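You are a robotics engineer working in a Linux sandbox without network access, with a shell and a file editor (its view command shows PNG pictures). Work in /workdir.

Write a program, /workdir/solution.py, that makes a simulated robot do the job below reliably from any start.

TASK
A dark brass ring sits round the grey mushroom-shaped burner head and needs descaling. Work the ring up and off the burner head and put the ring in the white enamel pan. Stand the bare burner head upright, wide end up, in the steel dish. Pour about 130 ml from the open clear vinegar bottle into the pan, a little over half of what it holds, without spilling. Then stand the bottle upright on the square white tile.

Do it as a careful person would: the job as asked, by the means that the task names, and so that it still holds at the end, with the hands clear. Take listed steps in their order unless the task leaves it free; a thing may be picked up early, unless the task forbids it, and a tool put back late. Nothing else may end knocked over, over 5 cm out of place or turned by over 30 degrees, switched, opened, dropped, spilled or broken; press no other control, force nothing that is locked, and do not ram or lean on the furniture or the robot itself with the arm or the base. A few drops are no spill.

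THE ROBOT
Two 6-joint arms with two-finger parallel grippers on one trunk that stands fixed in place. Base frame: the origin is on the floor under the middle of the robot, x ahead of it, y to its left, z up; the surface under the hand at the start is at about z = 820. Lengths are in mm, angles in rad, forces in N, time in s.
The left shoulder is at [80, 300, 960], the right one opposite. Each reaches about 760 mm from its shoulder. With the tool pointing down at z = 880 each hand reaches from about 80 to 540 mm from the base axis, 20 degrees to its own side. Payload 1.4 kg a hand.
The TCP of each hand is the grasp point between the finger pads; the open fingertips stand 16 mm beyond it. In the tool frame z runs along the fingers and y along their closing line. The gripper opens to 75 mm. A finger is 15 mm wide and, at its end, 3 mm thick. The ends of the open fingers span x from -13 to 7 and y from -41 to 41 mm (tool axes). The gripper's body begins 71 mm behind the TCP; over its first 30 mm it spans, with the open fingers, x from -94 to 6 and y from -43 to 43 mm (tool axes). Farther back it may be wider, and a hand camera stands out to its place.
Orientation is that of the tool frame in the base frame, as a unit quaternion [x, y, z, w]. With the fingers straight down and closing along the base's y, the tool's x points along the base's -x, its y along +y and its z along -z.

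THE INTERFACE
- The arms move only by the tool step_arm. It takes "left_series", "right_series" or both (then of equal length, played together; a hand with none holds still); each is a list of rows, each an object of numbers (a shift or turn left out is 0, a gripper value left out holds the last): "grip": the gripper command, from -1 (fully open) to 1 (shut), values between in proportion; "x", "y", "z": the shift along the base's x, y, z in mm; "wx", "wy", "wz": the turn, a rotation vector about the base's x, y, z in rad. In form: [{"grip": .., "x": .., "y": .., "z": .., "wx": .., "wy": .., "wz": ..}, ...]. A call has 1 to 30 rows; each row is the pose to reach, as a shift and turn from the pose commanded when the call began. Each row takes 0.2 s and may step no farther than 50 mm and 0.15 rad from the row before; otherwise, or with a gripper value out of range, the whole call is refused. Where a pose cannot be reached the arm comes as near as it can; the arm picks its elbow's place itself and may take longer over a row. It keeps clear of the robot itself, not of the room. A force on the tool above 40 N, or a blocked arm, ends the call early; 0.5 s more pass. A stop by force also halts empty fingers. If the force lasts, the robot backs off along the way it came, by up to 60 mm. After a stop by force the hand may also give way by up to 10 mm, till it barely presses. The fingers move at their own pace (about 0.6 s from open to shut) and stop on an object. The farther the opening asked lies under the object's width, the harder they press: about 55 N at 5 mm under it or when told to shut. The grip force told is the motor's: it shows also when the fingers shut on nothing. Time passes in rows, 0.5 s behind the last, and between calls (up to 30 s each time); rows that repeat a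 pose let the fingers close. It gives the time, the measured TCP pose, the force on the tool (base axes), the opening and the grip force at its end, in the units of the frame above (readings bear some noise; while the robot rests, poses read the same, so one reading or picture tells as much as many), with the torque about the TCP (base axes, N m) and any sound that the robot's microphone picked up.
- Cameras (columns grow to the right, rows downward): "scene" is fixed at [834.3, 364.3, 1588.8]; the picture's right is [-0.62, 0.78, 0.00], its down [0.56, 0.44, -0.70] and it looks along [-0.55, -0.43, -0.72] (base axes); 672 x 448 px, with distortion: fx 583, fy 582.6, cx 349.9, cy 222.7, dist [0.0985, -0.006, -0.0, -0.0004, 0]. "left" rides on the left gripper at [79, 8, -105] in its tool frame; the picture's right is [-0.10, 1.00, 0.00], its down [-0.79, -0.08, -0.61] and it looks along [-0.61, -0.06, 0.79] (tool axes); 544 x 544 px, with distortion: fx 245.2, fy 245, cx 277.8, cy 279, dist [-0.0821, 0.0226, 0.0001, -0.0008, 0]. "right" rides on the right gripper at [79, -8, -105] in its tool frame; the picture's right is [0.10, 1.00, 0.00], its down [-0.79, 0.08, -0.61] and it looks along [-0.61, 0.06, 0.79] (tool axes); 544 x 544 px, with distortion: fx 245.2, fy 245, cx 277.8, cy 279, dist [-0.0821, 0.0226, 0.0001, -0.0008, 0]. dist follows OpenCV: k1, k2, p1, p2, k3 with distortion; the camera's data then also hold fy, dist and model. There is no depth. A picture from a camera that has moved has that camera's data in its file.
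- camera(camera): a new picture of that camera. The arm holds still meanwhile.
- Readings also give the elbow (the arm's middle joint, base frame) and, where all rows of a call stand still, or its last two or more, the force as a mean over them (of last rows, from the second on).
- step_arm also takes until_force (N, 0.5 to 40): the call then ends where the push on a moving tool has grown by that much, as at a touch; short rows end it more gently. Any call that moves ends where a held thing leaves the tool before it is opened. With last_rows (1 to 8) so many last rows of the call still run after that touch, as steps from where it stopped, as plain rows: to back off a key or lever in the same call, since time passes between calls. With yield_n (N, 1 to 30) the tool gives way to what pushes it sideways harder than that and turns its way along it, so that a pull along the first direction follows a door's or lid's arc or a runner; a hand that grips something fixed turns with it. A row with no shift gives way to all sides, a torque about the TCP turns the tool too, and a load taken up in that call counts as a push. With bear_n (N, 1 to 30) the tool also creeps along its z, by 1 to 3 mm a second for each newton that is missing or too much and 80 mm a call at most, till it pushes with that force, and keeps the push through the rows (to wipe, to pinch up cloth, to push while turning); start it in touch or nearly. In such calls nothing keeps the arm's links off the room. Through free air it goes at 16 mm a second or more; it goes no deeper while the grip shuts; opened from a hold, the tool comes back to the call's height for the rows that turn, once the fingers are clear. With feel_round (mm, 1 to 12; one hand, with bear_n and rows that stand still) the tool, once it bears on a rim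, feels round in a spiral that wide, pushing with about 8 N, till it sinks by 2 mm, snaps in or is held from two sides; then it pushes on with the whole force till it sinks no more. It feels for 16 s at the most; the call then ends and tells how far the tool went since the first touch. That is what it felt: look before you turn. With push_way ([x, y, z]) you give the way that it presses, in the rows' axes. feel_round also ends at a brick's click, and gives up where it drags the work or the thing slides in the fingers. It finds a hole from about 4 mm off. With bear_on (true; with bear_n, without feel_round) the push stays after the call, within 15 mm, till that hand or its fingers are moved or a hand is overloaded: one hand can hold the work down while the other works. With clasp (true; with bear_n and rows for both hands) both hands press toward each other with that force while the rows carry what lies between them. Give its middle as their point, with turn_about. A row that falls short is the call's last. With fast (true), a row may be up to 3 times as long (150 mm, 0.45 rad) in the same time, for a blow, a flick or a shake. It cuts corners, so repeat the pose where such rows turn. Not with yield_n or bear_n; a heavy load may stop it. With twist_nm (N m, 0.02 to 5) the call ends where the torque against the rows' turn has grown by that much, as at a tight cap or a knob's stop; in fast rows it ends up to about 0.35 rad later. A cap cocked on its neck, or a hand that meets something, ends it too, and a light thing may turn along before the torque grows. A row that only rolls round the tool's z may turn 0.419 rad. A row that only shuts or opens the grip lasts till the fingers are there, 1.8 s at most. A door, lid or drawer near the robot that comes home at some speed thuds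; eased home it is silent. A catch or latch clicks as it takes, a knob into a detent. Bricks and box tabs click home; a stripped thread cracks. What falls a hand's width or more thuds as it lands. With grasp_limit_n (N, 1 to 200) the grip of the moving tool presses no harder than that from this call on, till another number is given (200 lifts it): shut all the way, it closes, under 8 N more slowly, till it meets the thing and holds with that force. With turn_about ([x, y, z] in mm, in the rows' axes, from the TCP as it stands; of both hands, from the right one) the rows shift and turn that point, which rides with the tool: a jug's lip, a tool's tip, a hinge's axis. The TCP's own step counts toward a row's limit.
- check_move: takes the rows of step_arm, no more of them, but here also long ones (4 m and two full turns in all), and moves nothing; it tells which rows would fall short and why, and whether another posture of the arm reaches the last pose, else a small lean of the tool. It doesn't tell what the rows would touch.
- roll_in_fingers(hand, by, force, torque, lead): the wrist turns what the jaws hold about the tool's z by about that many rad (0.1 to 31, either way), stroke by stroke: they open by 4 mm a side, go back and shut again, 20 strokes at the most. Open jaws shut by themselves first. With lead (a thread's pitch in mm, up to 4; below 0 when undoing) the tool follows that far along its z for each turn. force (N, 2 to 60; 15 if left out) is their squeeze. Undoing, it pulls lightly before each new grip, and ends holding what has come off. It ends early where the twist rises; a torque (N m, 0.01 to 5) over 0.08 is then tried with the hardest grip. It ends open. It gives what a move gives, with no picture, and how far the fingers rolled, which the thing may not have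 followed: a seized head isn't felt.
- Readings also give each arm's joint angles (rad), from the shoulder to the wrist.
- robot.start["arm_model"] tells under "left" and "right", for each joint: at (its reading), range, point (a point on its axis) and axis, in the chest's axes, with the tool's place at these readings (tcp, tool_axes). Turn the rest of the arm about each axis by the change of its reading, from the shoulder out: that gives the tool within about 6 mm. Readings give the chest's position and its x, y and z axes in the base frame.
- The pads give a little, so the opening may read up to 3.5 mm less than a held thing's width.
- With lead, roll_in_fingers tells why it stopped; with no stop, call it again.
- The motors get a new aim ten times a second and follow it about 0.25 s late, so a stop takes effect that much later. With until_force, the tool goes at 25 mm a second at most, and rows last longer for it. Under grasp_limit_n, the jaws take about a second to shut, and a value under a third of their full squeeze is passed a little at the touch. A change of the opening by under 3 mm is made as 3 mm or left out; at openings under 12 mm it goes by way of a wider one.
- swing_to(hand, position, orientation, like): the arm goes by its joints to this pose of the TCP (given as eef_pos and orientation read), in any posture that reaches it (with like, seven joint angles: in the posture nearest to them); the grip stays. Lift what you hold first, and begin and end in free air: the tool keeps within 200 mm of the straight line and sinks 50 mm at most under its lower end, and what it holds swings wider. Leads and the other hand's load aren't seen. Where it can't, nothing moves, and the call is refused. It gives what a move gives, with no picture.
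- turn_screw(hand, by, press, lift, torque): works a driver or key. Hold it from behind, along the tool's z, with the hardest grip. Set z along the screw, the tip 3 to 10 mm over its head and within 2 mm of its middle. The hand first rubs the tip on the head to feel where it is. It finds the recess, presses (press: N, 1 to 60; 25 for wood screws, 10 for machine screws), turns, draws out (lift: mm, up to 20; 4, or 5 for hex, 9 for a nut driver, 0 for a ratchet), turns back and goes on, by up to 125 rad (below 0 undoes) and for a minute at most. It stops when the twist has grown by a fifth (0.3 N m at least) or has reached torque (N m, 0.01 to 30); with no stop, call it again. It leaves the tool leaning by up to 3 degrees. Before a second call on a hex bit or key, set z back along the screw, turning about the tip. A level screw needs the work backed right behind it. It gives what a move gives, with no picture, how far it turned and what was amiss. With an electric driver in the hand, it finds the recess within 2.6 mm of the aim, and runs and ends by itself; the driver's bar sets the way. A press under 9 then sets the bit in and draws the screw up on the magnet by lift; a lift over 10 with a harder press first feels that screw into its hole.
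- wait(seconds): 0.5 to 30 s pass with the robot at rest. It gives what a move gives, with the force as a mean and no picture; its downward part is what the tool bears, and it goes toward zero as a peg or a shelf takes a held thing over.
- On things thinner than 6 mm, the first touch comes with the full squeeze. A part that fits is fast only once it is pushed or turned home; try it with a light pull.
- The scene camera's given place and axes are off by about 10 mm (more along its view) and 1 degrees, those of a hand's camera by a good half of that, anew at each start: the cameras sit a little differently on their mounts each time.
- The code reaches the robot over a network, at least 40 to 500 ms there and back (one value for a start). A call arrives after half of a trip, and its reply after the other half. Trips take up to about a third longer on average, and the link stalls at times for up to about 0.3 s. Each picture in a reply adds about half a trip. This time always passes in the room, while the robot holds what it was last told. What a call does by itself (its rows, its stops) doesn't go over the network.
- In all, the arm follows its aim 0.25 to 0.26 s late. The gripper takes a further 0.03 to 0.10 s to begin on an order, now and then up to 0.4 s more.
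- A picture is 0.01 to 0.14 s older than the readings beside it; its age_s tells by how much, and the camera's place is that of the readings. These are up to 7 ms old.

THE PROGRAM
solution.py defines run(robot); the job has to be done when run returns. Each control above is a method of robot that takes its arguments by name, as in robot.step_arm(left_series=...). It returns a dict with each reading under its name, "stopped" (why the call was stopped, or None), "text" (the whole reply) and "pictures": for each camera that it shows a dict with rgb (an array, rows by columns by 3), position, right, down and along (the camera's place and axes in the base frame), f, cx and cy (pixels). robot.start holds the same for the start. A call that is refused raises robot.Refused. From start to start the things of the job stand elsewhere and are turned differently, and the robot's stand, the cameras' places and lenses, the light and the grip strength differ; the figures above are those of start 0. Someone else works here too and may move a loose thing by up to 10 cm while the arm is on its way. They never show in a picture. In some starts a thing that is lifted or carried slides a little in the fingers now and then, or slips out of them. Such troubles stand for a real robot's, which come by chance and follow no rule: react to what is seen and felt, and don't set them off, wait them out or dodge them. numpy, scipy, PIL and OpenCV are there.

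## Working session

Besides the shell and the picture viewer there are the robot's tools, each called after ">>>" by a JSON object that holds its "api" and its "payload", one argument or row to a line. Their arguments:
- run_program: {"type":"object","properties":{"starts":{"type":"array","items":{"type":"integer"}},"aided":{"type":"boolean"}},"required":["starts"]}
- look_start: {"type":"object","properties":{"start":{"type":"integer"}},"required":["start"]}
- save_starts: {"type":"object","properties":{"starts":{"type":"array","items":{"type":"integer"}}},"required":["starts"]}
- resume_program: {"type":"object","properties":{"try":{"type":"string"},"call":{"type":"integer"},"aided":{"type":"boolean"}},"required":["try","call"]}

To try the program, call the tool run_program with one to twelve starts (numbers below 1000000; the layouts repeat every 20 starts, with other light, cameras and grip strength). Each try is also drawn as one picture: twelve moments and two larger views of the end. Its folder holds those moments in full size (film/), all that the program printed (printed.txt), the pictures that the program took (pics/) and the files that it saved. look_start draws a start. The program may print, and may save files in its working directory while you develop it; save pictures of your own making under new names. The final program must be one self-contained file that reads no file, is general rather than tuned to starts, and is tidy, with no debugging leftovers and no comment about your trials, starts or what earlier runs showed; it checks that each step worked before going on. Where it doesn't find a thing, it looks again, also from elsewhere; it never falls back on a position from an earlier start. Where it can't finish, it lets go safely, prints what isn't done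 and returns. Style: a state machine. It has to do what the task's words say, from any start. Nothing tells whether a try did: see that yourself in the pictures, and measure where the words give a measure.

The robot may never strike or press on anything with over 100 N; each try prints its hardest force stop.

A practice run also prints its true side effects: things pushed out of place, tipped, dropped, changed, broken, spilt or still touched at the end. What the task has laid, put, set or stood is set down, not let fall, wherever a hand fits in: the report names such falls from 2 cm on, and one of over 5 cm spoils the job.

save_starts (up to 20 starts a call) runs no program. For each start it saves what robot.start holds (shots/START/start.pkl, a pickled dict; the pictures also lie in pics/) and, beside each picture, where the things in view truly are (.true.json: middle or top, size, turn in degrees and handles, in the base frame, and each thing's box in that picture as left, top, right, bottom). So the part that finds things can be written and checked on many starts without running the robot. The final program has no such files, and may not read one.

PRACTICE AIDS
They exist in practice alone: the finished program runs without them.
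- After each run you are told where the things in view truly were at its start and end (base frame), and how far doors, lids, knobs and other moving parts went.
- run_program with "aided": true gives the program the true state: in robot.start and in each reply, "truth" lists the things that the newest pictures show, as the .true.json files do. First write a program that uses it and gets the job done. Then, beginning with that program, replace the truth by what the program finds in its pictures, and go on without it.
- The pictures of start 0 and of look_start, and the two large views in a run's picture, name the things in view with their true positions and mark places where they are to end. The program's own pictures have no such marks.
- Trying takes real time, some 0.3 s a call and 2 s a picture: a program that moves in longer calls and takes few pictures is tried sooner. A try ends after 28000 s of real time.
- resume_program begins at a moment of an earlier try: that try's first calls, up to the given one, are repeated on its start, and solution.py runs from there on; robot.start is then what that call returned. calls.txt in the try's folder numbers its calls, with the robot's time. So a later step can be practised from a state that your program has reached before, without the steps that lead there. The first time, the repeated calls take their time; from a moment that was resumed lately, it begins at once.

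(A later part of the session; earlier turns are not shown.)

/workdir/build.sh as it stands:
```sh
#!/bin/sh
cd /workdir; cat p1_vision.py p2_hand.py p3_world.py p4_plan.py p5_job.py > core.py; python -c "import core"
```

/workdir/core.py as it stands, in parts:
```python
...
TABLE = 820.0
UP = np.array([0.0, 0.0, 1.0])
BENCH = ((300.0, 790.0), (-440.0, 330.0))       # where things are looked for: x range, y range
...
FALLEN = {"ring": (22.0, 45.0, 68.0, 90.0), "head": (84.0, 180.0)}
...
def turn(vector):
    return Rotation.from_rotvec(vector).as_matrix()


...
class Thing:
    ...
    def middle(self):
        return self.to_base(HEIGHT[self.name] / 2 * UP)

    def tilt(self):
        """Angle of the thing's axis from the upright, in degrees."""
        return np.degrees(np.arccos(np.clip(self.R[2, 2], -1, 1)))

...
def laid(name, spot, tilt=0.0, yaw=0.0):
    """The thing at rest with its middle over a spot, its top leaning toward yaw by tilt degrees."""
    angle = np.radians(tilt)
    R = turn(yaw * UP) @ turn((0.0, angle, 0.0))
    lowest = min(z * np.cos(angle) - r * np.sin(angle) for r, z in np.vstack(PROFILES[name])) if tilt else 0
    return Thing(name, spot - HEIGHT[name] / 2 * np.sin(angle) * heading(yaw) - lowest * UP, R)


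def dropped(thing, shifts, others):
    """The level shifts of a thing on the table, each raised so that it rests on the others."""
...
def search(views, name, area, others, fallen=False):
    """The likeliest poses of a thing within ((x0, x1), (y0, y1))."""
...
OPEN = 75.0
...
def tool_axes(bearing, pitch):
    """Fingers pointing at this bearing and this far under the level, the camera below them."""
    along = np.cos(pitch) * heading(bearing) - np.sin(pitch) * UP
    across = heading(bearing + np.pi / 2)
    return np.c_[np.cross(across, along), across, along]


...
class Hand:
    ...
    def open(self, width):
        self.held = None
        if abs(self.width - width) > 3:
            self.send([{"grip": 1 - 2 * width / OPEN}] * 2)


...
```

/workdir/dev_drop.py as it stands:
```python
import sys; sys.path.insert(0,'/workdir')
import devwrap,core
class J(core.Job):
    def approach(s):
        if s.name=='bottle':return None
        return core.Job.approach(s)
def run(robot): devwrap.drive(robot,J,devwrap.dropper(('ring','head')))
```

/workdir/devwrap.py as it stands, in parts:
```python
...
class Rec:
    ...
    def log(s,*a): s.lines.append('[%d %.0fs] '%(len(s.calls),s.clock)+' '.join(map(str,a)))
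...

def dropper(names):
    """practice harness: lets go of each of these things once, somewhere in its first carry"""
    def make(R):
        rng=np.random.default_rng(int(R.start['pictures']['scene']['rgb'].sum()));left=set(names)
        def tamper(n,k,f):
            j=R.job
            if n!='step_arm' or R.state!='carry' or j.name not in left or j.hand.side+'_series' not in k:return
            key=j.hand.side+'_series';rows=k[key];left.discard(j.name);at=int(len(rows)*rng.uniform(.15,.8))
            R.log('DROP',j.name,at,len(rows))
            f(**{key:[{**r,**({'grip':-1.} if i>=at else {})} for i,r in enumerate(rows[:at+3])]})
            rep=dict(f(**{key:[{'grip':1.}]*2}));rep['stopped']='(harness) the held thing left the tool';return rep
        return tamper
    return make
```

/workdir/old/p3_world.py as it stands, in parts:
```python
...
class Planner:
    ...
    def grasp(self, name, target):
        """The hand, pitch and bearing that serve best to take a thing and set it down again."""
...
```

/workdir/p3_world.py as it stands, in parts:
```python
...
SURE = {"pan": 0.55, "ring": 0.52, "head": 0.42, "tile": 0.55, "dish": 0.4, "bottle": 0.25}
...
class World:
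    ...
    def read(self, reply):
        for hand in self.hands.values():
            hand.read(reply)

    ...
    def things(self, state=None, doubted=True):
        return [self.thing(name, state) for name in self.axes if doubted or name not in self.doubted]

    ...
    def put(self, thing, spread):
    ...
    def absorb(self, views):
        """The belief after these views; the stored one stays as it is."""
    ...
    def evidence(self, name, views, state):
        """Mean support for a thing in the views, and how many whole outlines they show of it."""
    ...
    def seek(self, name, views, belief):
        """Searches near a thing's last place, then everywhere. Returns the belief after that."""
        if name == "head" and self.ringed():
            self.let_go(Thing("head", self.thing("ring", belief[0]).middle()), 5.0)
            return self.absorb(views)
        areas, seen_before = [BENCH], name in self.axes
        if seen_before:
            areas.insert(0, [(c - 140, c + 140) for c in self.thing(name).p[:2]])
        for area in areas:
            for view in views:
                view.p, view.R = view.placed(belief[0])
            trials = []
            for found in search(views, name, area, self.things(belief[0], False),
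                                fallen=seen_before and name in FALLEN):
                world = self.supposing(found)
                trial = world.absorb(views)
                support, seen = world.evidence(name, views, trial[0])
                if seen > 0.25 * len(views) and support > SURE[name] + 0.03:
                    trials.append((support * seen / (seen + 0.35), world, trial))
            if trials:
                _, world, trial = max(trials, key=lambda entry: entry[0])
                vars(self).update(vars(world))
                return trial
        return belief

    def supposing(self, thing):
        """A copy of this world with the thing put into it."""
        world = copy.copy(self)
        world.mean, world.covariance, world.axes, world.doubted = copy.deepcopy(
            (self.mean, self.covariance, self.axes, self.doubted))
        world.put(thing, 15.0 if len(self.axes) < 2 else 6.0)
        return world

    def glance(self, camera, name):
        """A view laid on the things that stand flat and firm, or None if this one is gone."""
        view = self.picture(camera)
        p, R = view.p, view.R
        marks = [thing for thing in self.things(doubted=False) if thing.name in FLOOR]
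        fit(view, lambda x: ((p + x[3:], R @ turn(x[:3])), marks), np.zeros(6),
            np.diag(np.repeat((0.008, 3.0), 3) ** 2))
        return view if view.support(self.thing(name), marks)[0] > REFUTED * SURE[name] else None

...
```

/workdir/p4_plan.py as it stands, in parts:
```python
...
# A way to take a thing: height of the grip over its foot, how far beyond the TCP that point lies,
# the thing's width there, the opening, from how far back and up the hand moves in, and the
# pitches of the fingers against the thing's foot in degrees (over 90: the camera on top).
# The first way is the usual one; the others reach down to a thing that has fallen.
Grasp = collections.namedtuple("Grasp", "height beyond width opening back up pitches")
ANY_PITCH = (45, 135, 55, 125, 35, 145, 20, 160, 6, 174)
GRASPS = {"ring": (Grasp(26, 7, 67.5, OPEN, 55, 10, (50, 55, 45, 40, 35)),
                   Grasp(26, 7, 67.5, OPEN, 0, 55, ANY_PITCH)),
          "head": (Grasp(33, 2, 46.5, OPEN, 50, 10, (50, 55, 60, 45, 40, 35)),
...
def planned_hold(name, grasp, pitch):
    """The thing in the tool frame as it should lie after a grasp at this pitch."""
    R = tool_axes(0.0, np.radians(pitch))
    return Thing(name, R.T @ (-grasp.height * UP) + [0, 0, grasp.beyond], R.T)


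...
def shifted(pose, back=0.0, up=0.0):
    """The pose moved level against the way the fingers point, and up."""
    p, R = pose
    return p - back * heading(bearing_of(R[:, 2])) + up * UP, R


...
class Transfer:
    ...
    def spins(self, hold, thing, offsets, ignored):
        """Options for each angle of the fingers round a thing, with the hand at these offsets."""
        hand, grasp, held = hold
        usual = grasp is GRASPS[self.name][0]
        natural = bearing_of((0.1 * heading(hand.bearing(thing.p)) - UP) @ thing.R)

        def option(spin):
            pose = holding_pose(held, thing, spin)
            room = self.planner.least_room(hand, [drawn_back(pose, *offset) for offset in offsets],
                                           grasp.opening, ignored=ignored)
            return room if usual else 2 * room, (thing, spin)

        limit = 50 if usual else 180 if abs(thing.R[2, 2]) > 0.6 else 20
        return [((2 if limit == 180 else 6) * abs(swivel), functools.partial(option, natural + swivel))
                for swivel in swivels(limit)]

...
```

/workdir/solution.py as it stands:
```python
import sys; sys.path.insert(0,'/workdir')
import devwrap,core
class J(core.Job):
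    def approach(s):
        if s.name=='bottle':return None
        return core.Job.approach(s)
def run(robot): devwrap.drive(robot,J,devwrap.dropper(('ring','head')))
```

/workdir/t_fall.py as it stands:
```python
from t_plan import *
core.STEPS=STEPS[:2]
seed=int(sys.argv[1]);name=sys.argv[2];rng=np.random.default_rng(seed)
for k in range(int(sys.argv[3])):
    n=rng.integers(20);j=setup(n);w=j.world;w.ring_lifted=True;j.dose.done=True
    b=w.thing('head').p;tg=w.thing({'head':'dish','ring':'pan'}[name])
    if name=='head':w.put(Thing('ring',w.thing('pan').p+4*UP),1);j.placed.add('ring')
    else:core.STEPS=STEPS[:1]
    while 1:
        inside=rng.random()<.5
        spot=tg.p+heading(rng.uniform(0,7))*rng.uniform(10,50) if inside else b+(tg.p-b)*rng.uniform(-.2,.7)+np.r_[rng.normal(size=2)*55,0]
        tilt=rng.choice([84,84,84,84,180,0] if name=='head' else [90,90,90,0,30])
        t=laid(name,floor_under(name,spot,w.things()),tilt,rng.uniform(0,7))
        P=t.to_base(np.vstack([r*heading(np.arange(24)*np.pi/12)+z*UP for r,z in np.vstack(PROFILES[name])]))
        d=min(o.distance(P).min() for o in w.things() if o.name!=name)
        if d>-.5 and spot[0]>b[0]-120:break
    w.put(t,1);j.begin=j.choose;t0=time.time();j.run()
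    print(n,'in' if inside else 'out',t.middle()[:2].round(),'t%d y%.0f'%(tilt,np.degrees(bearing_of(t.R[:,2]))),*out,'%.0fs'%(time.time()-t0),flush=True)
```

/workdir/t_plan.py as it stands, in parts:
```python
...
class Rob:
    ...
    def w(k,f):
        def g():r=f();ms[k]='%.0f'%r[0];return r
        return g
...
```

```bash
cd /workdir; python - <<'E'
s=open('p3_world.py').read()
a=s.index("            trials = []");b=s.index("    def glance(")
s=s[:a]+'''            trials = []
            for found in search(views, name, area, self.things(belief[0], False),
                                fallen=seen_before and name in FALLEN):
                world = self.twin()
                world.put(found, spread)
                trial = world.absorb(views)
                support, seen = world.evidence(name, views, trial[0])
                if seen > 0.25 * len(views) and support > SURE[name] + 0.03:
                    trials.append((support * seen / (seen + 0.35), found, trial))
            if trials:
                _, found, trial = max(trials, key=lambda entry: entry[0])
                self.put(found, spread)
                return trial
        return belief

    def twin(self):
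        """A world with a belief of its own, to try a guess in."""
        world = copy.copy(self)
        world.mean, world.covariance, world.axes, world.doubted = copy.deepcopy(
            (self.mean, self.covariance, self.axes, self.doubted))
        return world

'''+s[b:]
s=s.replace("""        areas, seen_before = [BENCH], name in self.axes
""","""        areas, seen_before = [BENCH], name in self.axes
        spread = 15.0 if len(self.axes) < 2 else 6.0
""")
open('p3_world.py','w').write(s)
s=open('p4_plan.py').read()
s=s.replace('''# the thing's width there, the opening, from how far back and up the hand moves in, and the
# pitches of the fingers against the thing's foot in degrees (over 90: the camera on top).
''','''# the thing's width there, the opening, from how far back and up the hand moves in, the pitches
# of the fingers against the thing's foot (over 90: the camera on top) and their roll, in degrees.
''')
s=s.replace('''Grasp = collections.namedtuple("Grasp", "height beyond width opening back up pitches")''','''Grasp = collections.namedtuple("Grasp", "height beyond width opening back up pitches roll",
                               defaults=(0,))''')
s=s.replace('''                   Grasp(26, 7, 67.5, OPEN, 0, 55, ANY_PITCH)),''','''                   Grasp(26, 7, 67.5, OPEN, 0, 55, ANY_PITCH),
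                   Grasp(17.6, 30, 34, 52, 0, 40, (0, 180), roll=90)),''')
s=s.replace('''    R = tool_axes(0.0, np.radians(pitch))
''','''    R = tool_axes(0.0, np.radians(pitch)) @ turn(np.radians(grasp.roll) * UP)
''')
s=s.replace("limit = 50 if usual else 180","limit = 50 if usual or grasp.roll else 180")
open('p4_plan.py','w').write(s)
s=open('t_fall.py').read()
s=s.replace("    w.put(t,1);","""    if len(sys.argv)>4:
        while 1:
            t=laid(name,b*[1,1,0]+[rng.uniform(20,52),rng.normal()*10,TABLE],rng.uniform(0,40),rng.normal()*1.+np.pi*rng.integers(2));t=t.shifted(dropped(t,np.zeros((1,3)),w.things())[0]);tilt=t.tilt()
            if t.middle()[2]>880:break
    w.put(t,1);""")
open('t_fall.py','w').write(s)
E
./build.sh; cat t_plan.py | head -50; (python t_fall.py 1 ring 24 > v/f1.txt 2>&1 & python t_fall.py 2 ring 20 perch > v/f2.txt 2>&1; wait); cut -c1-190 v/f1.txt v/f2.txt
```

```text
"""offline planner test with true positions"""
import pickle,time,sys,core
from core import *
from layouts import truth
class Rob:
    class Refused(Exception):pass
    def __init__(s,n): s.start=pickle.load(open(f'shots/{n}/start.pkl','rb'))
    def wait(s,seconds):return None
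def fm(s,v):s.hands[v.camera].mount=s.given_mount[v.camera]
World.find_mount=fm
def follow(s,poses,weight=None,trimmed=False):
    for p in poses:
        q=s.joints(p)
        if q is None: raise Trouble('reach')
        s.q=q
Hand.follow=follow
Hand.shut=lambda s:setattr(s,'width',J[0].grasp.width)
def op(s,w): s.held=None;s.width=w
Hand.open=op
World.look=World.check_hold=World.read=lambda *a:None
Job.pool_level=lambda s:None
def wrap(cls,n,f):
    o=getattr(cls,n)
    def g(*a,**k):
        r=o(*a,**k);f(a,r);return r
    setattr(cls,n,g)
out=[];J=[None];M=[0]
op_=Transfer.plainest
def pl(searches):
    ms={}
    def w(k,f):
        def g():r=f();ms[k]='%.0f'%r[0];return r
        return g
    r=op_([w(*a) for a in enumerate(searches)]);M[0]=','.join(ms.values());return r
Transfer.plainest=staticmethod(pl)
def fg(a,r):
    if r is None:out.append('NOGRASP '+M[0]);return
    h,g,held=r[0];R=holding_pose(held,a[0].world.thing(a[0].name),r[1])[1]
    out.append('| %s %s g%d p%.0f (sw%.0f) m%s'%(a[0].name[0],h.side[0],GRASPS[a[0].name].index(g),np.degrees(np.arctan2(-held.R[2,2],-held.R[0,2])),np.degrees(bearing_of(R[:,2])-h.bearing(a[0].world.thing(a[0].name).p)),M[0]))
wrap(Transfer,'first_grasp',fg)
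wrap(Transfer,'next_place',lambda a,r:out.append('-> %s m%s'%('NONE' if r is None else 'goal' if flat_distance(r[0].p,a[0].world.thing(a[0].target).p)<30 else '%.0f,%.0f t%.0f'%(*r[0].p[:2],r[0].tilt()),M[0])))
wrap(Planner,'watch',lambda a,r:out.append('W%s'%(r and len(r))))
core.print=lambda s:out.append('<%s>'%s) if 'poured' not in s else None
def setup(n):
    T=truth(n);j=J[0]=Job(Rob(n));out.clear()
    for k in NAMES:
        if k in T:j.world.put(Thing(k,np.r_[T[k]['centre'][:2],820]),1)
        else: j.world.put(Thing(k,np.r_[T['ring']['centre'][:2],820]+{'tile':[-40,-230,0],'dish':[0,200,0],'head':[0,0,0]}[k]),1)
    return j
if __name__=='__main__':
9 in [ 696. -105.] t0 y0 | r r g1 p35 (sw0) m-2,0 -> goal m8 1s
19 in [583. -20.] t90 y-59 | r r g2 p151 (sw1) m-18,-10,14 -> 385,-127 t90 m-18,17 | r r g1 p45 (sw53) m-18,18 -> goal m18 5s
1 in [670.  37.] t90 y-69 NOGRASP -18,-18,-18,-18 0s
5 in [701.  54.] t90 y-153 NOGRASP -18,-18,-18,-18 0s
5 in [708.  -2.] t30 y-155 | r l g1 p35 (sw-22) m-18,2 -> goal m9 1s
19 in [612. -59.] t0 y0 | r l g1 p35 (sw-10) m-1,5 -> goal m9 2s
17 out [ 545. -109.] t90 y-15 | r r g2 p151 (sw53) m-18,-18,-15,-15 -> 453,41 t90 m-18,6 | r l g1 p45 (sw82) m-18,16 -> goal m16 4s
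16 in [626.  20.] t30 y-101 | r l g1 p35 (sw-0) m-18,3 -> goal m9 2s
5 in [680. -37.] t90 y-28 NOGRASP -18,-18,-18,-18 0s
9 out [ 563. -189.] t30 y-27 | r r g1 p45 (sw1) m-18,13 -> goal m18 0s
6 in [620.  64.] t0 y0 | r l g0 p50 (sw0) m1 -> goal m14 1s
5 in [673. -14.] t90 y-98 | r r g1 p135 (sw33) m-18,-18,-13,-13 -> 466,-13 t0 m-18,6 | r l g0 p40 (sw0) m3 -> goal m4 13s
14 in [664. -47.] t90 y137 | r r g1 p35 (sw-33) m-18,-5,-18,-18 -> goal m9 1s
16 out [414.  96.] t90 y29 | r r g2 p-0 (sw70) m-18,-16,11 -> 428,-61 t90 m-18,16 | r r g1 p45 (sw-82) m-18,17 -> goal m18 4s
5 in [702. -21.] t0 y0 NOGRASP -18,-18,-18,-18 0s
2 in [628. -18.] t90 y-23 NOGRASP -18,-18,-18,-18 0s
11 in [567.  28.] t90 y-129 | r l g2 p151 (sw-12) m-18,-1,14 -> 385,94 t90 m-18,17 | r l g1 p45 (sw82) m-18,18 -> goal m18 2s
2 out [471. -58.] t90 y53 | r r g2 p-0 (sw-66) m-18,-2,16 -> 486,-164 t90 m-18,16 | r r g1 p45 (sw-53) m-18,17 -> goal m18 5s
4 out [539. -56.] t90 y50 | r l g1 p160 (sw-42) m-18,-18,7 -> 505,124 t90 m-18,9 | r l g1 p45 (sw73) m-18,10 -> goal m10 6s
19 in [562. -33.] t0 y0 | r r g1 p55 (sw-40) m-1,13 -> goal m18 1s
11 out [547.  -9.] t90 y124 | r r g2 p-0 (sw5) m-18,-2,14 -> 386,-53 t90 m-18,16 | r r g1 p45 (sw-82) m-18,17 -> goal m18 5s
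2 out [606.  11.] t90 y144 | r r g2 p-0 (sw26) m-18,-6,13 -> 486,-164 t90 m-18,16 | r r g1 p45 (sw-53) m-18,17 -> goal m18 5s
17 in [603. -26.] t0 y0 | r r g1 p45 (sw-40) m-1,2 -> goal m18 2s
3 out [493.  36.] t90 y84 | r l g1 p135 (sw-68) m-18,-0,6 -> 468,-35 t0 m-18,7 | r r g0 p35 (sw0) m2 -> goal m4 14s
16 in [543.  -3.] t2 y16 | r l g1 p45 (sw12) m-18,18 -> goal m18 0s
13 out [586. -47.] t31 y122 | r r g1 p45 (sw18) m-18,16 -> goal m16 0s
18 in [598. -89.] t33 y12 | r r g2 p-0 (sw-8) m-18,-18,17 -> 468,-200 t90 m-18,17 | r r g1 p45 (sw-82) m-18,18 -> goal m18 4s
9 in [585. -98.] t33 y-175 | r r g1 p45 (sw30) m-18,14 -> goal m18 0s
19 in [494. -57.] t24 y176 | r r g1 p45 (sw70) m-18,17 -> goal m18 0s
10 in [529.  -7.] t31 y-6 | r r g1 p35 (sw22) m-18,6 -> goal m9 2s
5 in [584.  14.] t1 y9 | r l g1 p45 (sw8) m-18,10 -> goal m10 0s
19 out [480. -66.] t11 y23 | r r g1 p45 (sw-4) m-18,18 -> goal m18 0s
19 in [476. -40.] t26 y-160 | r r g1 p45 (sw67) m-18,14 -> goal m18 0s
18 in [ 596. -107.] t31 y-30 | r r g1 p35 (sw12) m-18,7 -> goal m8 1s
16 in [539.   0.] t27 y-165 | r l g1 p45 (sw-51) m-18,17 -> goal m18 0s
4 in [594.   8.] t10 y166 | r l g1 p45 (sw-42) m-18,10 -> goal m10 0s
11 out [474.  11.] t2 y117 | r l g1 p45 (sw18) m-18,18 -> goal m18 0s
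8 in [579. -44.] t9 y18 | r r g1 p45 (sw-5) m-18,16 -> goal m16 0s
14 in [528. -36.] t14 y29 | r r g1 p45 (sw-0) m-18,18 -> goal m18 0s
4 in [601. -20.] t26 y-106 | r l g1 p35 (sw-3) m-18,7 -> goal m9 2s
5 in [584.  12.] t39 y-75 | r r g1 p35 (sw-21) m-18,6 -> goal m9 2s
16 in [522.  -6.] t14 y64 | r l g1 p45 (sw42) m-18,17 -> goal m18 0s
3 in [584.  -5.] t37 y-131 | r l g1 p35 (sw-28) m-18,7 -> goal m8 2s
16 in [528.   2.] t7 y132 | r l g1 p45 (sw54) m-18,16 -> goal m18 0s
```

```bash
cd /workdir; python - <<'E'
s=open('devwrap.py').read()
a=s.index("            R.log('DROP'")
s=s[:a]+'''            roll=rng2.choice([-1,1])*rng2.uniform(1.2,1.7) if rng2.random()<tumble.get(j.name,0) else 0
            R.log('DROP',j.name,at,len(rows),'roll %.1f'%roll)
            if roll:
                rep=f(**{key:rows[:at+1]});z=core.Rotation.from_quat(rep[j.hand.side+'_orientation']).as_matrix()[:,2]
                rr=lambda a,**o:dict(zip(('wx','wy','wz'),map(float,a*z)),**o)
                f(**{key:[rr(roll*i/12) for i in range(1,13)]+[rr(roll,grip=-1.)]*4+[rr(roll*i/12) for i in range(11,-1,-1)]})
            else:f(**{key:[{**r,**({'grip':-1.} if i>=at else {})} for i,r in enumerate(rows[:at+3])]})
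            rep=dict(f(**{key:[{'grip':1.}]*2}));rep['stopped']='(harness) the held thing left the tool';return rep
        return tamper
    return make
'''
s=s.replace("def dropper(names):","def dropper(names,tumble={}):").replace(";left=set(names)",";left=set(names);rng2=np.random.default_rng(int(R.start['pictures']['left']['rgb'].sum()))")
open('devwrap.py','w').write(s)
s=open('dev_drop.py').read().replace("('ring','head')))","('ring','head'),{'head':1}))")
open('dev_drop.py','w').write(s)
E
cp dev_drop.py solution.py
```

```text
(no output)
```

>>> {"api": "run_program", "payload": {
  "starts": [0,9,11,15,2,5,7,17],
  "aided": true
}}

```text
start 0: the program ran to its end; ended at 211 s after 153 calls; force stops 0; side effects: stove burner tipped; picture: runs/015_start0/film.png
truly, at the start (base frame, mm): brass collar middle [500.0, 0.0, 837.0], turned -90.0 degrees; enamel soaking pan middle [630.0, 10.0, 848.0], turned -90.0 degrees; stove burner head middle [500.0, 0.0, 845.0], turned -90.0 degrees; steel parts dish middle [464.0, 202.0, 841.0], turned -96.0 degrees; vinegar bottle middle [452.0, -110.0, 907.0], turned -109.0 degrees; glue drip tile middle [443.0, -213.0, 823.0], turned -93.0 degrees; vice jaw middle [418.0, 480.0, 890.0], slid to 0.0 (shut 0.0, open 80.0); vinegar bottle cap middle [560.0, -250.0, 827.0], turned -90.0 degrees; vice screw bar middle [343.0, 480.0, 866.0], turned to 0.0 degrees (shut 0.0, open 200.0); filler cap middle [713.0, -353.0, 968.0], turned -90.0 degrees; pressure lantern middle [790.0, -350.0, 1052.0], turned -90.0 degrees; plywood work stand middle [800.0, -369.0, 852.0], turned -84.0 degrees; lantern bail middle [820.0, -392.0, 1003.0], turned to -0.0 degrees (shut 0.0, open 160.0)
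truly, at the end (base frame, mm): brass collar middle [636.0, 12.0, 841.0], turned -64.0 degrees; enamel soaking pan middle [630.0, 10.0, 848.0], turned -90.0 degrees; stove burner head middle [576.0, 155.0, 843.0], turned -106.0 degrees; steel parts dish middle [464.0, 202.0, 841.0], turned -96.0 degrees; vinegar bottle middle [452.0, -110.0, 907.0], turned -109.0 degrees; glue drip tile middle [443.0, -213.0, 823.0], turned -93.0 degrees; vinegar bottle cap middle [560.0, -250.0, 827.0], turned -90.0 degrees; vice jaw middle [418.0, 480.0, 890.0], slid to 0.0 (shut 0.0, open 80.0); vice screw bar middle [343.0, 480.0, 866.0], turned to 0.0 degrees (shut 0.0, open 200.0); filler cap middle [713.0, -353.0, 968.0], turned -90.0 degrees; looped generator tube middle [780.0, -354.0, 1069.0], turned -90.0 degrees; generator jam nut middle [792.0, -356.0, 1023.0], turned to 0.0 degrees (shut 0.0, open 1440.0); lantern mantle middle [801.0, -326.0, 1089.0], turned -90.0 degrees; half-inch spanner middle [742.0, 170.0, 823.0], turned 1.0 degrees; left mantle holder middle [801.0, -328.0, 1112.0], turned to 0.0 degrees (shut 0.0, open 8.0)
truly, parts that move: vice jaw slides from 0 (shut) to 80 (open) mm: 0 at the start, 0 to 0 on the way, 0 at the end; vice screw bar turns from 0 (shut) to 200 (open) degrees: 0 at the start, 0 to 0 on the way, 0 at the end; lantern bail turns from 0 (shut) to 160 (open) degrees: -0 at the start, -0 to -0 on the way, -0 at the end; generator jam nut turns from 0 (shut) to 1440 (open) degrees: 0 at the start, 0 to 0 on the way, 0 at the end; left mantle holder turns from 0 (shut) to 8 (open) degrees: 0 at the start, 0 to 0 on the way, 0 at the end
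lift: stopped in row 10 (left hand): the held thing left the tool; the commanded pose is now the measured one
carry: (harness) the held thing left the tool
carry: (harness) the held thing left the tool
take: the head is not in the fingers
recover: stopped in row 4 (left hand): the held thing left the tool; the commanded pose is now the measured one
approach: no hand can bring the head to the dish
approach: no hand can bring the head to the dish
approach: no hand can bring the head to the dish
approach: no hand can bring the head to the dish
Not done, or not seen to be: the head at the dish.
Not done, or not seen to be: the bottle at the tile.
Not done: the pouring.
About 0 ml have been poured.

start 9: the program ran to its end; ended at 188 s after 139 calls; force stops 0; side effects: none; picture: runs/015_start9/film.png
truly, at the start (base frame, mm): brass collar middle [550.0, -100.0, 837.0], turned -90.0 degrees; enamel soaking pan middle [680.0, -90.0, 848.0], turned -90.0 degrees; stove burner head middle [550.0, -100.0, 845.0], turned -90.0 degrees; steel parts dish middle [492.0, 24.0, 841.0], turned -176.0 degrees; vinegar bottle middle [655.0, -236.0, 907.0], turned -97.0 degrees; glue drip tile middle [486.0, -291.0, 823.0], turned -82.0 degrees; vice screw bar middle [393.0, 380.0, 866.0], turned to 0.0 degrees (shut 0.0, open 200.0); vice jaw middle [468.0, 380.0, 890.0], slid to 0.0 (shut 0.0, open 80.0); vinegar bottle cap middle [610.0, -350.0, 827.0], turned -90.0 degrees; filler cap middle [763.0, -453.0, 968.0], turned -90.0 degrees
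truly, at the end (base frame, mm): brass collar middle [682.0, -90.0, 841.0], turned -144.0 degrees; enamel soaking pan middle [680.0, -90.0, 848.0], turned -90.0 degrees; stove burner head middle [515.0, -54.0, 859.0], turned 173.0 degrees; steel parts dish middle [515.0, -51.0, 841.0], turned -172.0 degrees; vinegar bottle middle [655.0, -236.0, 907.0], turned -97.0 degrees; glue drip tile middle [486.0, -291.0, 823.0], turned -82.0 degrees; vice screw bar middle [393.0, 380.0, 866.0], turned to 0.0 degrees (shut 0.0, open 200.0); vice jaw middle [468.0, 380.0, 890.0], slid to 0.0 (shut 0.0, open 80.0); vinegar bottle cap middle [610.0, -350.0, 827.0], turned -90.0 degrees
truly, parts that move: vice screw bar turns from 0 (shut) to 200 (open) degrees: 0 at the start, 0 to 0 on the way, 0 at the end; vice jaw slides from 0 (shut) to 80 (open) mm: 0 at the start, 0 to 0 on the way, 0 at the end
carry: (harness) the held thing left the tool
carry: (harness) the held thing left the tool

start 11: the program ran to its end; ended at 408 s after 165 calls; force stops 0; side effects: none; picture: runs/015_start11/film.png
truly, at the start (base frame, mm): brass collar middle [450.0, 0.0, 837.0], turned -90.0 degrees; enamel soaking pan middle [580.0, 10.0, 848.0], turned -90.0 degrees; stove burner head middle [450.0, 0.0, 845.0], turned -90.0 degrees; steel parts dish middle [451.0, 207.0, 841.0], turned 169.0 degrees; vinegar bottle middle [573.0, -129.0, 907.0], turned 132.0 degrees; glue drip tile middle [375.0, -160.0, 823.0], turned -64.0 degrees; vinegar bottle cap middle [510.0, -250.0, 827.0], turned -90.0 degrees; vice jaw middle [368.0, 480.0, 890.0], slid to 0.0 (shut 0.0, open 80.0); vice screw bar middle [293.0, 480.0, 866.0], turned to 0.0 degrees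 (shut 0.0, open 200.0); filler cap middle [663.0, -353.0, 968.0], turned -90.0 degrees; half-inch spanner middle [692.0, 170.0, 823.0], turned 1.0 degrees; three-eighths spanner middle [692.0, 120.0, 823.0], turned -6.0 degrees; pressure lantern middle [740.0, -350.0, 1052.0], turned -90.0 degrees; plywood work stand middle [750.0, -369.0, 852.0], turned -84.0 degrees; looped generator tube middle [730.0, -354.0, 1069.0], turned -90.0 degrees; fuel valve wheel middle [754.0, -426.0, 989.0], turned to 0.0 degrees (shut 0.0, open 180.0)
truly, at the end (base frame, mm): brass collar middle [580.0, 10.0, 841.0], turned 25.0 degrees; enamel soaking pan middle [580.0, 10.0, 848.0], turned -90.0 degrees; stove burner head middle [434.0, 156.0, 866.0], turned -28.0 degrees; steel parts dish middle [451.0, 207.0, 841.0], turned 169.0 degrees; vinegar bottle middle [573.0, -129.0, 907.0], turned 132.0 degrees; glue drip tile middle [375.0, -160.0, 823.0], turned -64.0 degrees; vinegar bottle cap middle [510.0, -250.0, 827.0], turned -90.0 degrees; vice jaw middle [368.0, 480.0, 890.0], slid to 0.0 (shut 0.0, open 80.0); filler cap middle [663.0, -353.0, 968.0], turned -90.0 degrees; vice screw bar middle [293.0, 480.0, 866.0], turned to 0.0 degrees (shut 0.0, open 200.0); three-eighths spanner middle [692.0, 120.0, 823.0], turned -6.0 degrees; half-inch spanner middle [692.0, 170.0, 823.0], turned 1.0 degrees; looped generator tube middle [730.0, -354.0, 1069.0], turned -90.0 degrees; lantern mantle middle [751.0, -326.0, 1089.0], turned -90.0 degrees; left mantle holder middle [751.0, -328.0, 1112.0], turned to 0.0 degrees (shut 0.0, open 8.0)
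truly, parts that move: vice jaw slides from 0 (shut) to 80 (open) mm: 0 at the start, 0 to 0 on the way, 0 at the end; vice screw bar turns from 0 (shut) to 200 (open) degrees: 0 at the start, 0 to 0 on the way, 0 at the end; fuel valve wheel turns from 0 (shut) to 180 (open) degrees: 0 at the start, 0 to 0 on the way, 0 at the end; lantern bail turns from 0 (shut) to 160 (open) degrees: -0 at the start, -0 to -0 on the way, -0 at the end; left mantle holder turns from 0 (shut) to 8 (open) degrees: 0 at the start, 0 to 0 on the way, 0 at the end; generator jam nut turns from 0 (shut) to 1440 (open) degrees: 0 at the start, 0 to 0 on the way, 0 at the end
carry: (harness) the held thing left the tool
carry: (harness) the held thing left the tool
survey: the head is not to be seen
survey: the head is not to be seen
survey: the head is not to be seen
survey: the head is not to be seen
Not done, or not seen to be: the head at the dish.
Not done, or not seen to be: the bottle at the tile.
Not done: the pouring.
About 0 ml have been poured.

start 15: the program ran to its end; ended at 1086 s after 362 calls; force stops 0; side effects: stove burner tipped; stove burner on the floor; parts dish was pushed out of place; stove burner was dropped, not set down; parts dish was dropped, not set down; picture: runs/015_start15/film.png
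truly, at the start (base frame, mm): brass collar middle [500.0, -100.0, 837.0], turned -90.0 degrees; enamel soaking pan middle [630.0, -90.0, 848.0], turned -90.0 degrees; stove burner head middle [500.0, -100.0, 845.0], turned -90.0 degrees; steel parts dish middle [440.0, 97.0, 841.0], turned 79.0 degrees; vinegar bottle middle [612.0, -230.0, 907.0], turned -2.0 degrees; glue drip tile middle [461.0, -323.0, 823.0], turned 74.0 degrees; vice jaw middle [418.0, 380.0, 890.0], slid to 0.0 (shut 0.0, open 80.0); vice screw bar middle [343.0, 380.0, 866.0], turned to 0.0 degrees (shut 0.0, open 200.0); vinegar bottle cap middle [560.0, -350.0, 827.0], turned -90.0 degrees; filler cap middle [713.0, -453.0, 968.0], turned -90.0 degrees; half-inch spanner middle [742.0, 70.0, 823.0], turned 1.0 degrees; three-eighths spanner middle [742.0, 20.0, 823.0], turned -6.0 degrees; hard foam pad middle [830.0, -228.0, 840.0], turned -90.0 degrees; pressure lantern middle [790.0, -450.0, 1052.0], turned -90.0 degrees; plywood work stand middle [800.0, -469.0, 852.0], turned -84.0 degrees
truly, at the end (base frame, mm): brass collar middle [634.0, -90.0, 841.0], turned -74.0 degrees; enamel soaking pan middle [630.0, -90.0, 848.0], turned -90.0 degrees; stove burner head middle [-375.0, 565.0, 23.0], turned 62.0 degrees; steel parts dish middle [431.0, 170.0, 841.0], turned 14.0 degrees; vinegar bottle middle [612.0, -230.0, 907.0], turned -2.0 degrees; glue drip tile middle [461.0, -323.0, 823.0], turned 74.0 degrees; vice jaw middle [418.0, 380.0, 890.0], slid to 0.0 (shut 0.0, open 80.0); vice screw bar middle [343.0, 380.0, 866.0], turned to 0.0 degrees (shut 0.0, open 200.0); vinegar bottle cap middle [560.0, -350.0, 827.0], turned -90.0 degrees
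truly, parts that move: vice jaw slides from 0 (shut) to 80 (open) mm: 0 at the start, 0 to 0 on the way, 0 at the end; vice screw bar turns from 0 (shut) to 200 (open) degrees: 0 at the start, 0 to 0 on the way, 0 at the end; lantern bail turns from 0 (shut) to 160 (open) degrees: -0 at the start, -0 to -0 on the way, -0 at the end; fuel valve wheel turns from 0 (shut) to 180 (open) degrees: 0 at the start, 0 to 0 on the way, 0 at the end; left mantle holder turns from 0 (shut) to 8 (open) degrees: 0 at the start, 0 to 0 on the way, 0 at the end
carry: (harness) the held thing left the tool
carry: (harness) the held thing left the tool
survey: the head is not in the fingers
survey: the head is not to be seen
survey: the head is not to be seen
survey: the head is not to be seen
Not done, or not seen to be: the head at the dish.
Not done, or not seen to be: the bottle at the tile.
Not done: the pouring.
About 0 ml have been poured.

start 2: the program ran to its end; ended at 198 s after 136 calls; force stops 0; side effects: none; picture: runs/015_start2/film.png
truly, at the start (base frame, mm): brass collar middle [500.0, 0.0, 837.0], turned -90.0 degrees; enamel soaking pan middle [630.0, 10.0, 848.0], turned -90.0 degrees; stove burner head middle [500.0, 0.0, 845.0], turned -90.0 degrees; steel parts dish middle [505.0, 202.0, 841.0], turned -160.0 degrees; vinegar bottle middle [582.0, -169.0, 907.0], turned -93.0 degrees; glue drip tile middle [473.0, -273.0, 823.0], turned 113.0 degrees; vinegar bottle cap middle [560.0, -250.0, 827.0], turned -90.0 degrees; vice jaw middle [418.0, 480.0, 890.0], slid to 0.0 (shut 0.0, open 80.0); vice screw bar middle [343.0, 480.0, 866.0], turned to 0.0 degrees (shut 0.0, open 200.0); half-inch spanner middle [742.0, 170.0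, 823.0], turned 1.0 degrees; three-eighths spanner middle [742.0, 120.0, 823.0], turned -6.0 degrees; pressure lantern middle [790.0, -350.0, 1052.0], turned -90.0 degrees; plywood work stand middle [800.0, -369.0, 852.0], turned -84.0 degrees; looped generator tube middle [780.0, -354.0, 1069.0], turned -90.0 degrees; lantern bail middle [820.0, -392.0, 1003.0], turned to -0.0 degrees (shut 0.0, open 160.0); hard foam pad middle [830.0, -128.0, 840.0], turned -90.0 degrees
truly, at the end (base frame, mm): brass collar middle [589.0, 3.0, 857.0], turned -81.0 degrees; enamel soaking pan middle [631.0, 9.0, 848.0], turned -90.0 degrees; stove burner head middle [495.0, 196.0, 859.0], turned 134.0 degrees; steel parts dish middle [505.0, 202.0, 841.0], turned -160.0 degrees; vinegar bottle middle [582.0, -169.0, 907.0], turned -93.0 degrees; glue drip tile middle [473.0, -273.0, 823.0], turned 114.0 degrees; vinegar bottle cap middle [560.0, -250.0, 827.0], turned -90.0 degrees; vice jaw middle [418.0, 480.0, 890.0], slid to 0.0 (shut 0.0, open 80.0); vice screw bar middle [343.0, 480.0, 866.0], turned to 0.0 degrees (shut 0.0, open 200.0); filler cap middle [713.0, -353.0, 968.0], turned -90.0 degrees; looped generator tube middle [780.0, -354.0, 1069.0], turned -90.0 degrees; lantern mantle middle [801.0, -326.0, 1089.0], turned -90.0 degrees; generator jam nut middle [792.0, -356.0, 1023.0], turned to 0.0 degrees (shut 0.0, open 1440.0)
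truly, parts that move: vice jaw slides from 0 (shut) to 80 (open) mm: 0 at the start, 0 to 0 on the way, 0 at the end; vice screw bar turns from 0 (shut) to 200 (open) degrees: 0 at the start, 0 to 0 on the way, 0 at the end; lantern bail turns from 0 (shut) to 160 (open) degrees: -0 at the start, -0 to -0 on the way, -0 at the end; generator jam nut turns from 0 (shut) to 1440 (open) degrees: 0 at the start, 0 to 0 on the way, 0 at the end; left mantle holder turns from 0 (shut) to 8 (open) degrees: 0 at the start, 0 to 0 on the way, 0 at the end
carry: (harness) the held thing left the tool
carry: (harness) the held thing left the tool

start 5: the program ran to its end; ended at 164 s after 130 calls; force stops 0; side effects: none; picture: runs/015_start5/film.png
truly, at the start (base frame, mm): brass collar middle [550.0, 0.0, 837.0], turned -90.0 degrees; enamel soaking pan middle [680.0, 10.0, 848.0], turned -90.0 degrees; stove burner head middle [550.0, 0.0, 845.0], turned -90.0 degrees; steel parts dish middle [558.0, 209.0, 841.0], turned -107.0 degrees; vinegar bottle middle [579.0, -163.0, 907.0], turned 75.0 degrees; glue drip tile middle [466.0, -130.0, 823.0], turned 4.0 degrees; vice screw bar middle [393.0, 480.0, 866.0], turned to 0.0 degrees (shut 0.0, open 200.0); vice jaw middle [468.0, 480.0, 890.0], slid to 0.0 (shut 0.0, open 80.0); vinegar bottle cap middle [610.0, -250.0, 827.0], turned -90.0 degrees; filler cap middle [763.0, -353.0, 968.0], turned -90.0 degrees; half-inch spanner middle [792.0, 170.0, 823.0], turned 1.0 degrees; three-eighths spanner middle [792.0, 120.0, 823.0], turned -6.0 degrees
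truly, at the end (base frame, mm): brass collar middle [669.0, 3.0, 841.0], turned -115.0 degrees; enamel soaking pan middle [680.0, 10.0, 848.0], turned -90.0 degrees; stove burner head middle [559.0, 211.0, 859.0], turned -170.0 degrees; steel parts dish middle [558.0, 209.0, 841.0], turned -107.0 degrees; vinegar bottle middle [579.0, -163.0, 907.0], turned 75.0 degrees; glue drip tile middle [466.0, -130.0, 823.0], turned 4.0 degrees; vice screw bar middle [393.0, 480.0, 866.0], turned to 0.0 degrees (shut 0.0, open 200.0); vice jaw middle [468.0, 480.0, 890.0], slid to 0.0 (shut 0.0, open 80.0); vinegar bottle cap middle [610.0, -250.0, 827.0], turned -90.0 degrees; filler cap middle [763.0, -353.0, 968.0], turned -90.0 degrees
truly, parts that move: vice screw bar turns from 0 (shut) to 200 (open) degrees: 0 at the start, 0 to 0 on the way, 0 at the end; vice jaw slides from 0 (shut) to 80 (open) mm: 0 at the start, 0 to 0 on the way, 0 at the end
carry: (harness) the held thing left the tool
carry: (harness) the held thing left the tool

start 7: the program ran to its end; ended at 468 s after 195 calls; force stops 0; side effects: stove burner tipped; stove burner is still touched; picture: runs/015_start7/film.png
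truly, at the start (base frame, mm): brass collar middle [450.0, -50.0, 837.0], turned -90.0 degrees; enamel soaking pan middle [580.0, -40.0, 848.0], turned -90.0 degrees; stove burner head middle [450.0, -50.0, 845.0], turned -90.0 degrees; steel parts dish middle [389.0, 85.0, 841.0], turned 79.0 degrees; vinegar bottle middle [537.0, -213.0, 907.0], turned 71.0 degrees; glue drip tile middle [411.0, -289.0, 823.0], turned 55.0 degrees; vinegar bottle cap middle [510.0, -300.0, 827.0], turned -90.0 degrees; vice jaw middle [368.0, 430.0, 890.0], slid to 0.0 (shut 0.0, open 80.0); half-inch spanner middle [692.0, 120.0, 823.0], turned 1.0 degrees; filler cap middle [663.0, -403.0, 968.0], turned -90.0 degrees; three-eighths spanner middle [692.0, 70.0, 823.0], turned -6.0 degrees; steel stove plate middle [850.0, 280.0, 824.0], turned -96.0 degrees; pressure lantern middle [740.0, -400.0, 1052.0], turned -90.0 degrees; plywood work stand middle [750.0, -419.0, 852.0], turned -84.0 degrees; hard foam pad middle [780.0, -178.0, 840.0], turned -90.0 degrees; looped generator tube middle [730.0, -404.0, 1069.0], turned -90.0 degrees
truly, at the end (base frame, mm): brass collar middle [584.0, -38.0, 841.0], turned -92.0 degrees; enamel soaking pan middle [580.0, -41.0, 848.0], turned -91.0 degrees; stove burner head middle [350.0, 132.0, 1067.0], turned 39.0 degrees; steel parts dish middle [389.0, 85.0, 841.0], turned 79.0 degrees; vinegar bottle middle [537.0, -213.0, 907.0], turned 71.0 degrees; glue drip tile middle [411.0, -289.0, 823.0], turned 55.0 degrees; vinegar bottle cap middle [510.0, -300.0, 827.0], turned -90.0 degrees; vice jaw middle [368.0, 430.0, 890.0], slid to 0.0 (shut 0.0, open 80.0); vice screw bar middle [293.0, 430.0, 866.0], turned to 0.0 degrees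 (shut 0.0, open 200.0); filler cap middle [663.0, -403.0, 968.0], turned -90.0 degrees; half-inch spanner middle [692.0, 120.0, 823.0], turned 1.0 degrees; three-eighths spanner middle [692.0, 70.0, 823.0], turned -6.0 degrees
truly, parts that move: vice jaw slides from 0 (shut) to 80 (open) mm: 0 at the start, 0 to 0 on the way, 0 at the end; fuel valve wheel turns from 0 (shut) to 180 (open) degrees: 0 at the start, 0 to 0 on the way, 0 at the end; left mantle holder turns from 0 (shut) to 8 (open) degrees: 0 at the start, 0 to 0 on the way, 0 at the end; generator jam nut turns from 0 (shut) to 1440 (open) degrees: 0 at the start, 0 to 0 on the way, 0 at the end; lantern bail turns from 0 (shut) to 160 (open) degrees: -0 at the start, -0 to -0 on the way, -0 at the end; vice screw bar turns from 0 (shut) to 200 (open) degrees: 0 at the start, 0 to 0 on the way, 0 at the end
carry: (harness) the held thing left the tool
carry: (harness) the held thing left the tool
take: the head is not in the fingers
survey: the head is not to be seen
survey: the head is not to be seen
survey: the head is not to be seen
survey: the head is not to be seen
Not done, or not seen to be: the head at the dish.
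Not done, or not seen to be: the bottle at the tile.
Not done: the pouring.
About 0 ml have been poured.

start 17: the program ran to its end; ended at 244 s after 182 calls; force stops 0; side effects: none; picture: runs/015_start17/film.png
truly, at the start (base frame, mm): brass collar middle [500.0, -50.0, 837.0], turned -90.0 degrees; enamel soaking pan middle [630.0, -40.0, 848.0], turned -90.0 degrees; stove burner head middle [500.0, -50.0, 845.0], turned -90.0 degrees; steel parts dish middle [531.0, 151.0, 841.0], turned -72.0 degrees; vinegar bottle middle [599.0, -168.0, 907.0], turned 2.0 degrees; glue drip tile middle [443.0, -183.0, 823.0], turned -115.0 degrees; vice jaw middle [418.0, 430.0, 890.0], slid to 0.0 (shut 0.0, open 80.0); vinegar bottle cap middle [560.0, -300.0, 827.0], turned -90.0 degrees; vice screw bar middle [343.0, 430.0, 866.0], turned to 0.0 degrees (shut 0.0, open 200.0); three-eighths spanner middle [742.0, 70.0, 823.0], turned -6.0 degrees; filler cap middle [713.0, -403.0, 968.0], turned -90.0 degrees; steel stove plate middle [900.0, 280.0, 824.0], turned -96.0 degrees; pressure lantern middle [790.0, -400.0, 1052.0], turned -90.0 degrees; plywood work stand middle [800.0, -419.0, 852.0], turned -84.0 degrees; hard foam pad middle [830.0, -178.0, 840.0], turned -90.0 degrees
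truly, at the end (base frame, mm): brass collar middle [634.0, -43.0, 841.0], turned -170.0 degrees; enamel soaking pan middle [630.0, -40.0, 848.0], turned -90.0 degrees; stove burner head middle [532.0, 152.0, 859.0], turned -169.0 degrees; steel parts dish middle [531.0, 151.0, 841.0], turned -72.0 degrees; vinegar bottle middle [599.0, -168.0, 907.0], turned 2.0 degrees; glue drip tile middle [443.0, -183.0, 823.0], turned -115.0 degrees; vice jaw middle [418.0, 430.0, 890.0], slid to 0.0 (shut 0.0, open 80.0); vice screw bar middle [343.0, 430.0, 866.0], turned to 0.0 degrees (shut 0.0, open 200.0); vinegar bottle cap middle [560.0, -300.0, 827.0], turned -90.0 degrees; filler cap middle [713.0, -403.0, 968.0], turned -90.0 degrees
truly, parts that move: vice jaw slides from 0 (shut) to 80 (open) mm: 0 at the start, 0 to 0 on the way, 0 at the end; vice screw bar turns from 0 (shut) to 200 (open) degrees: 0 at the start, 0 to 0 on the way, 0 at the end
carry: (harness) the held thing left the tool
carry: (harness) the held thing left the tool
```

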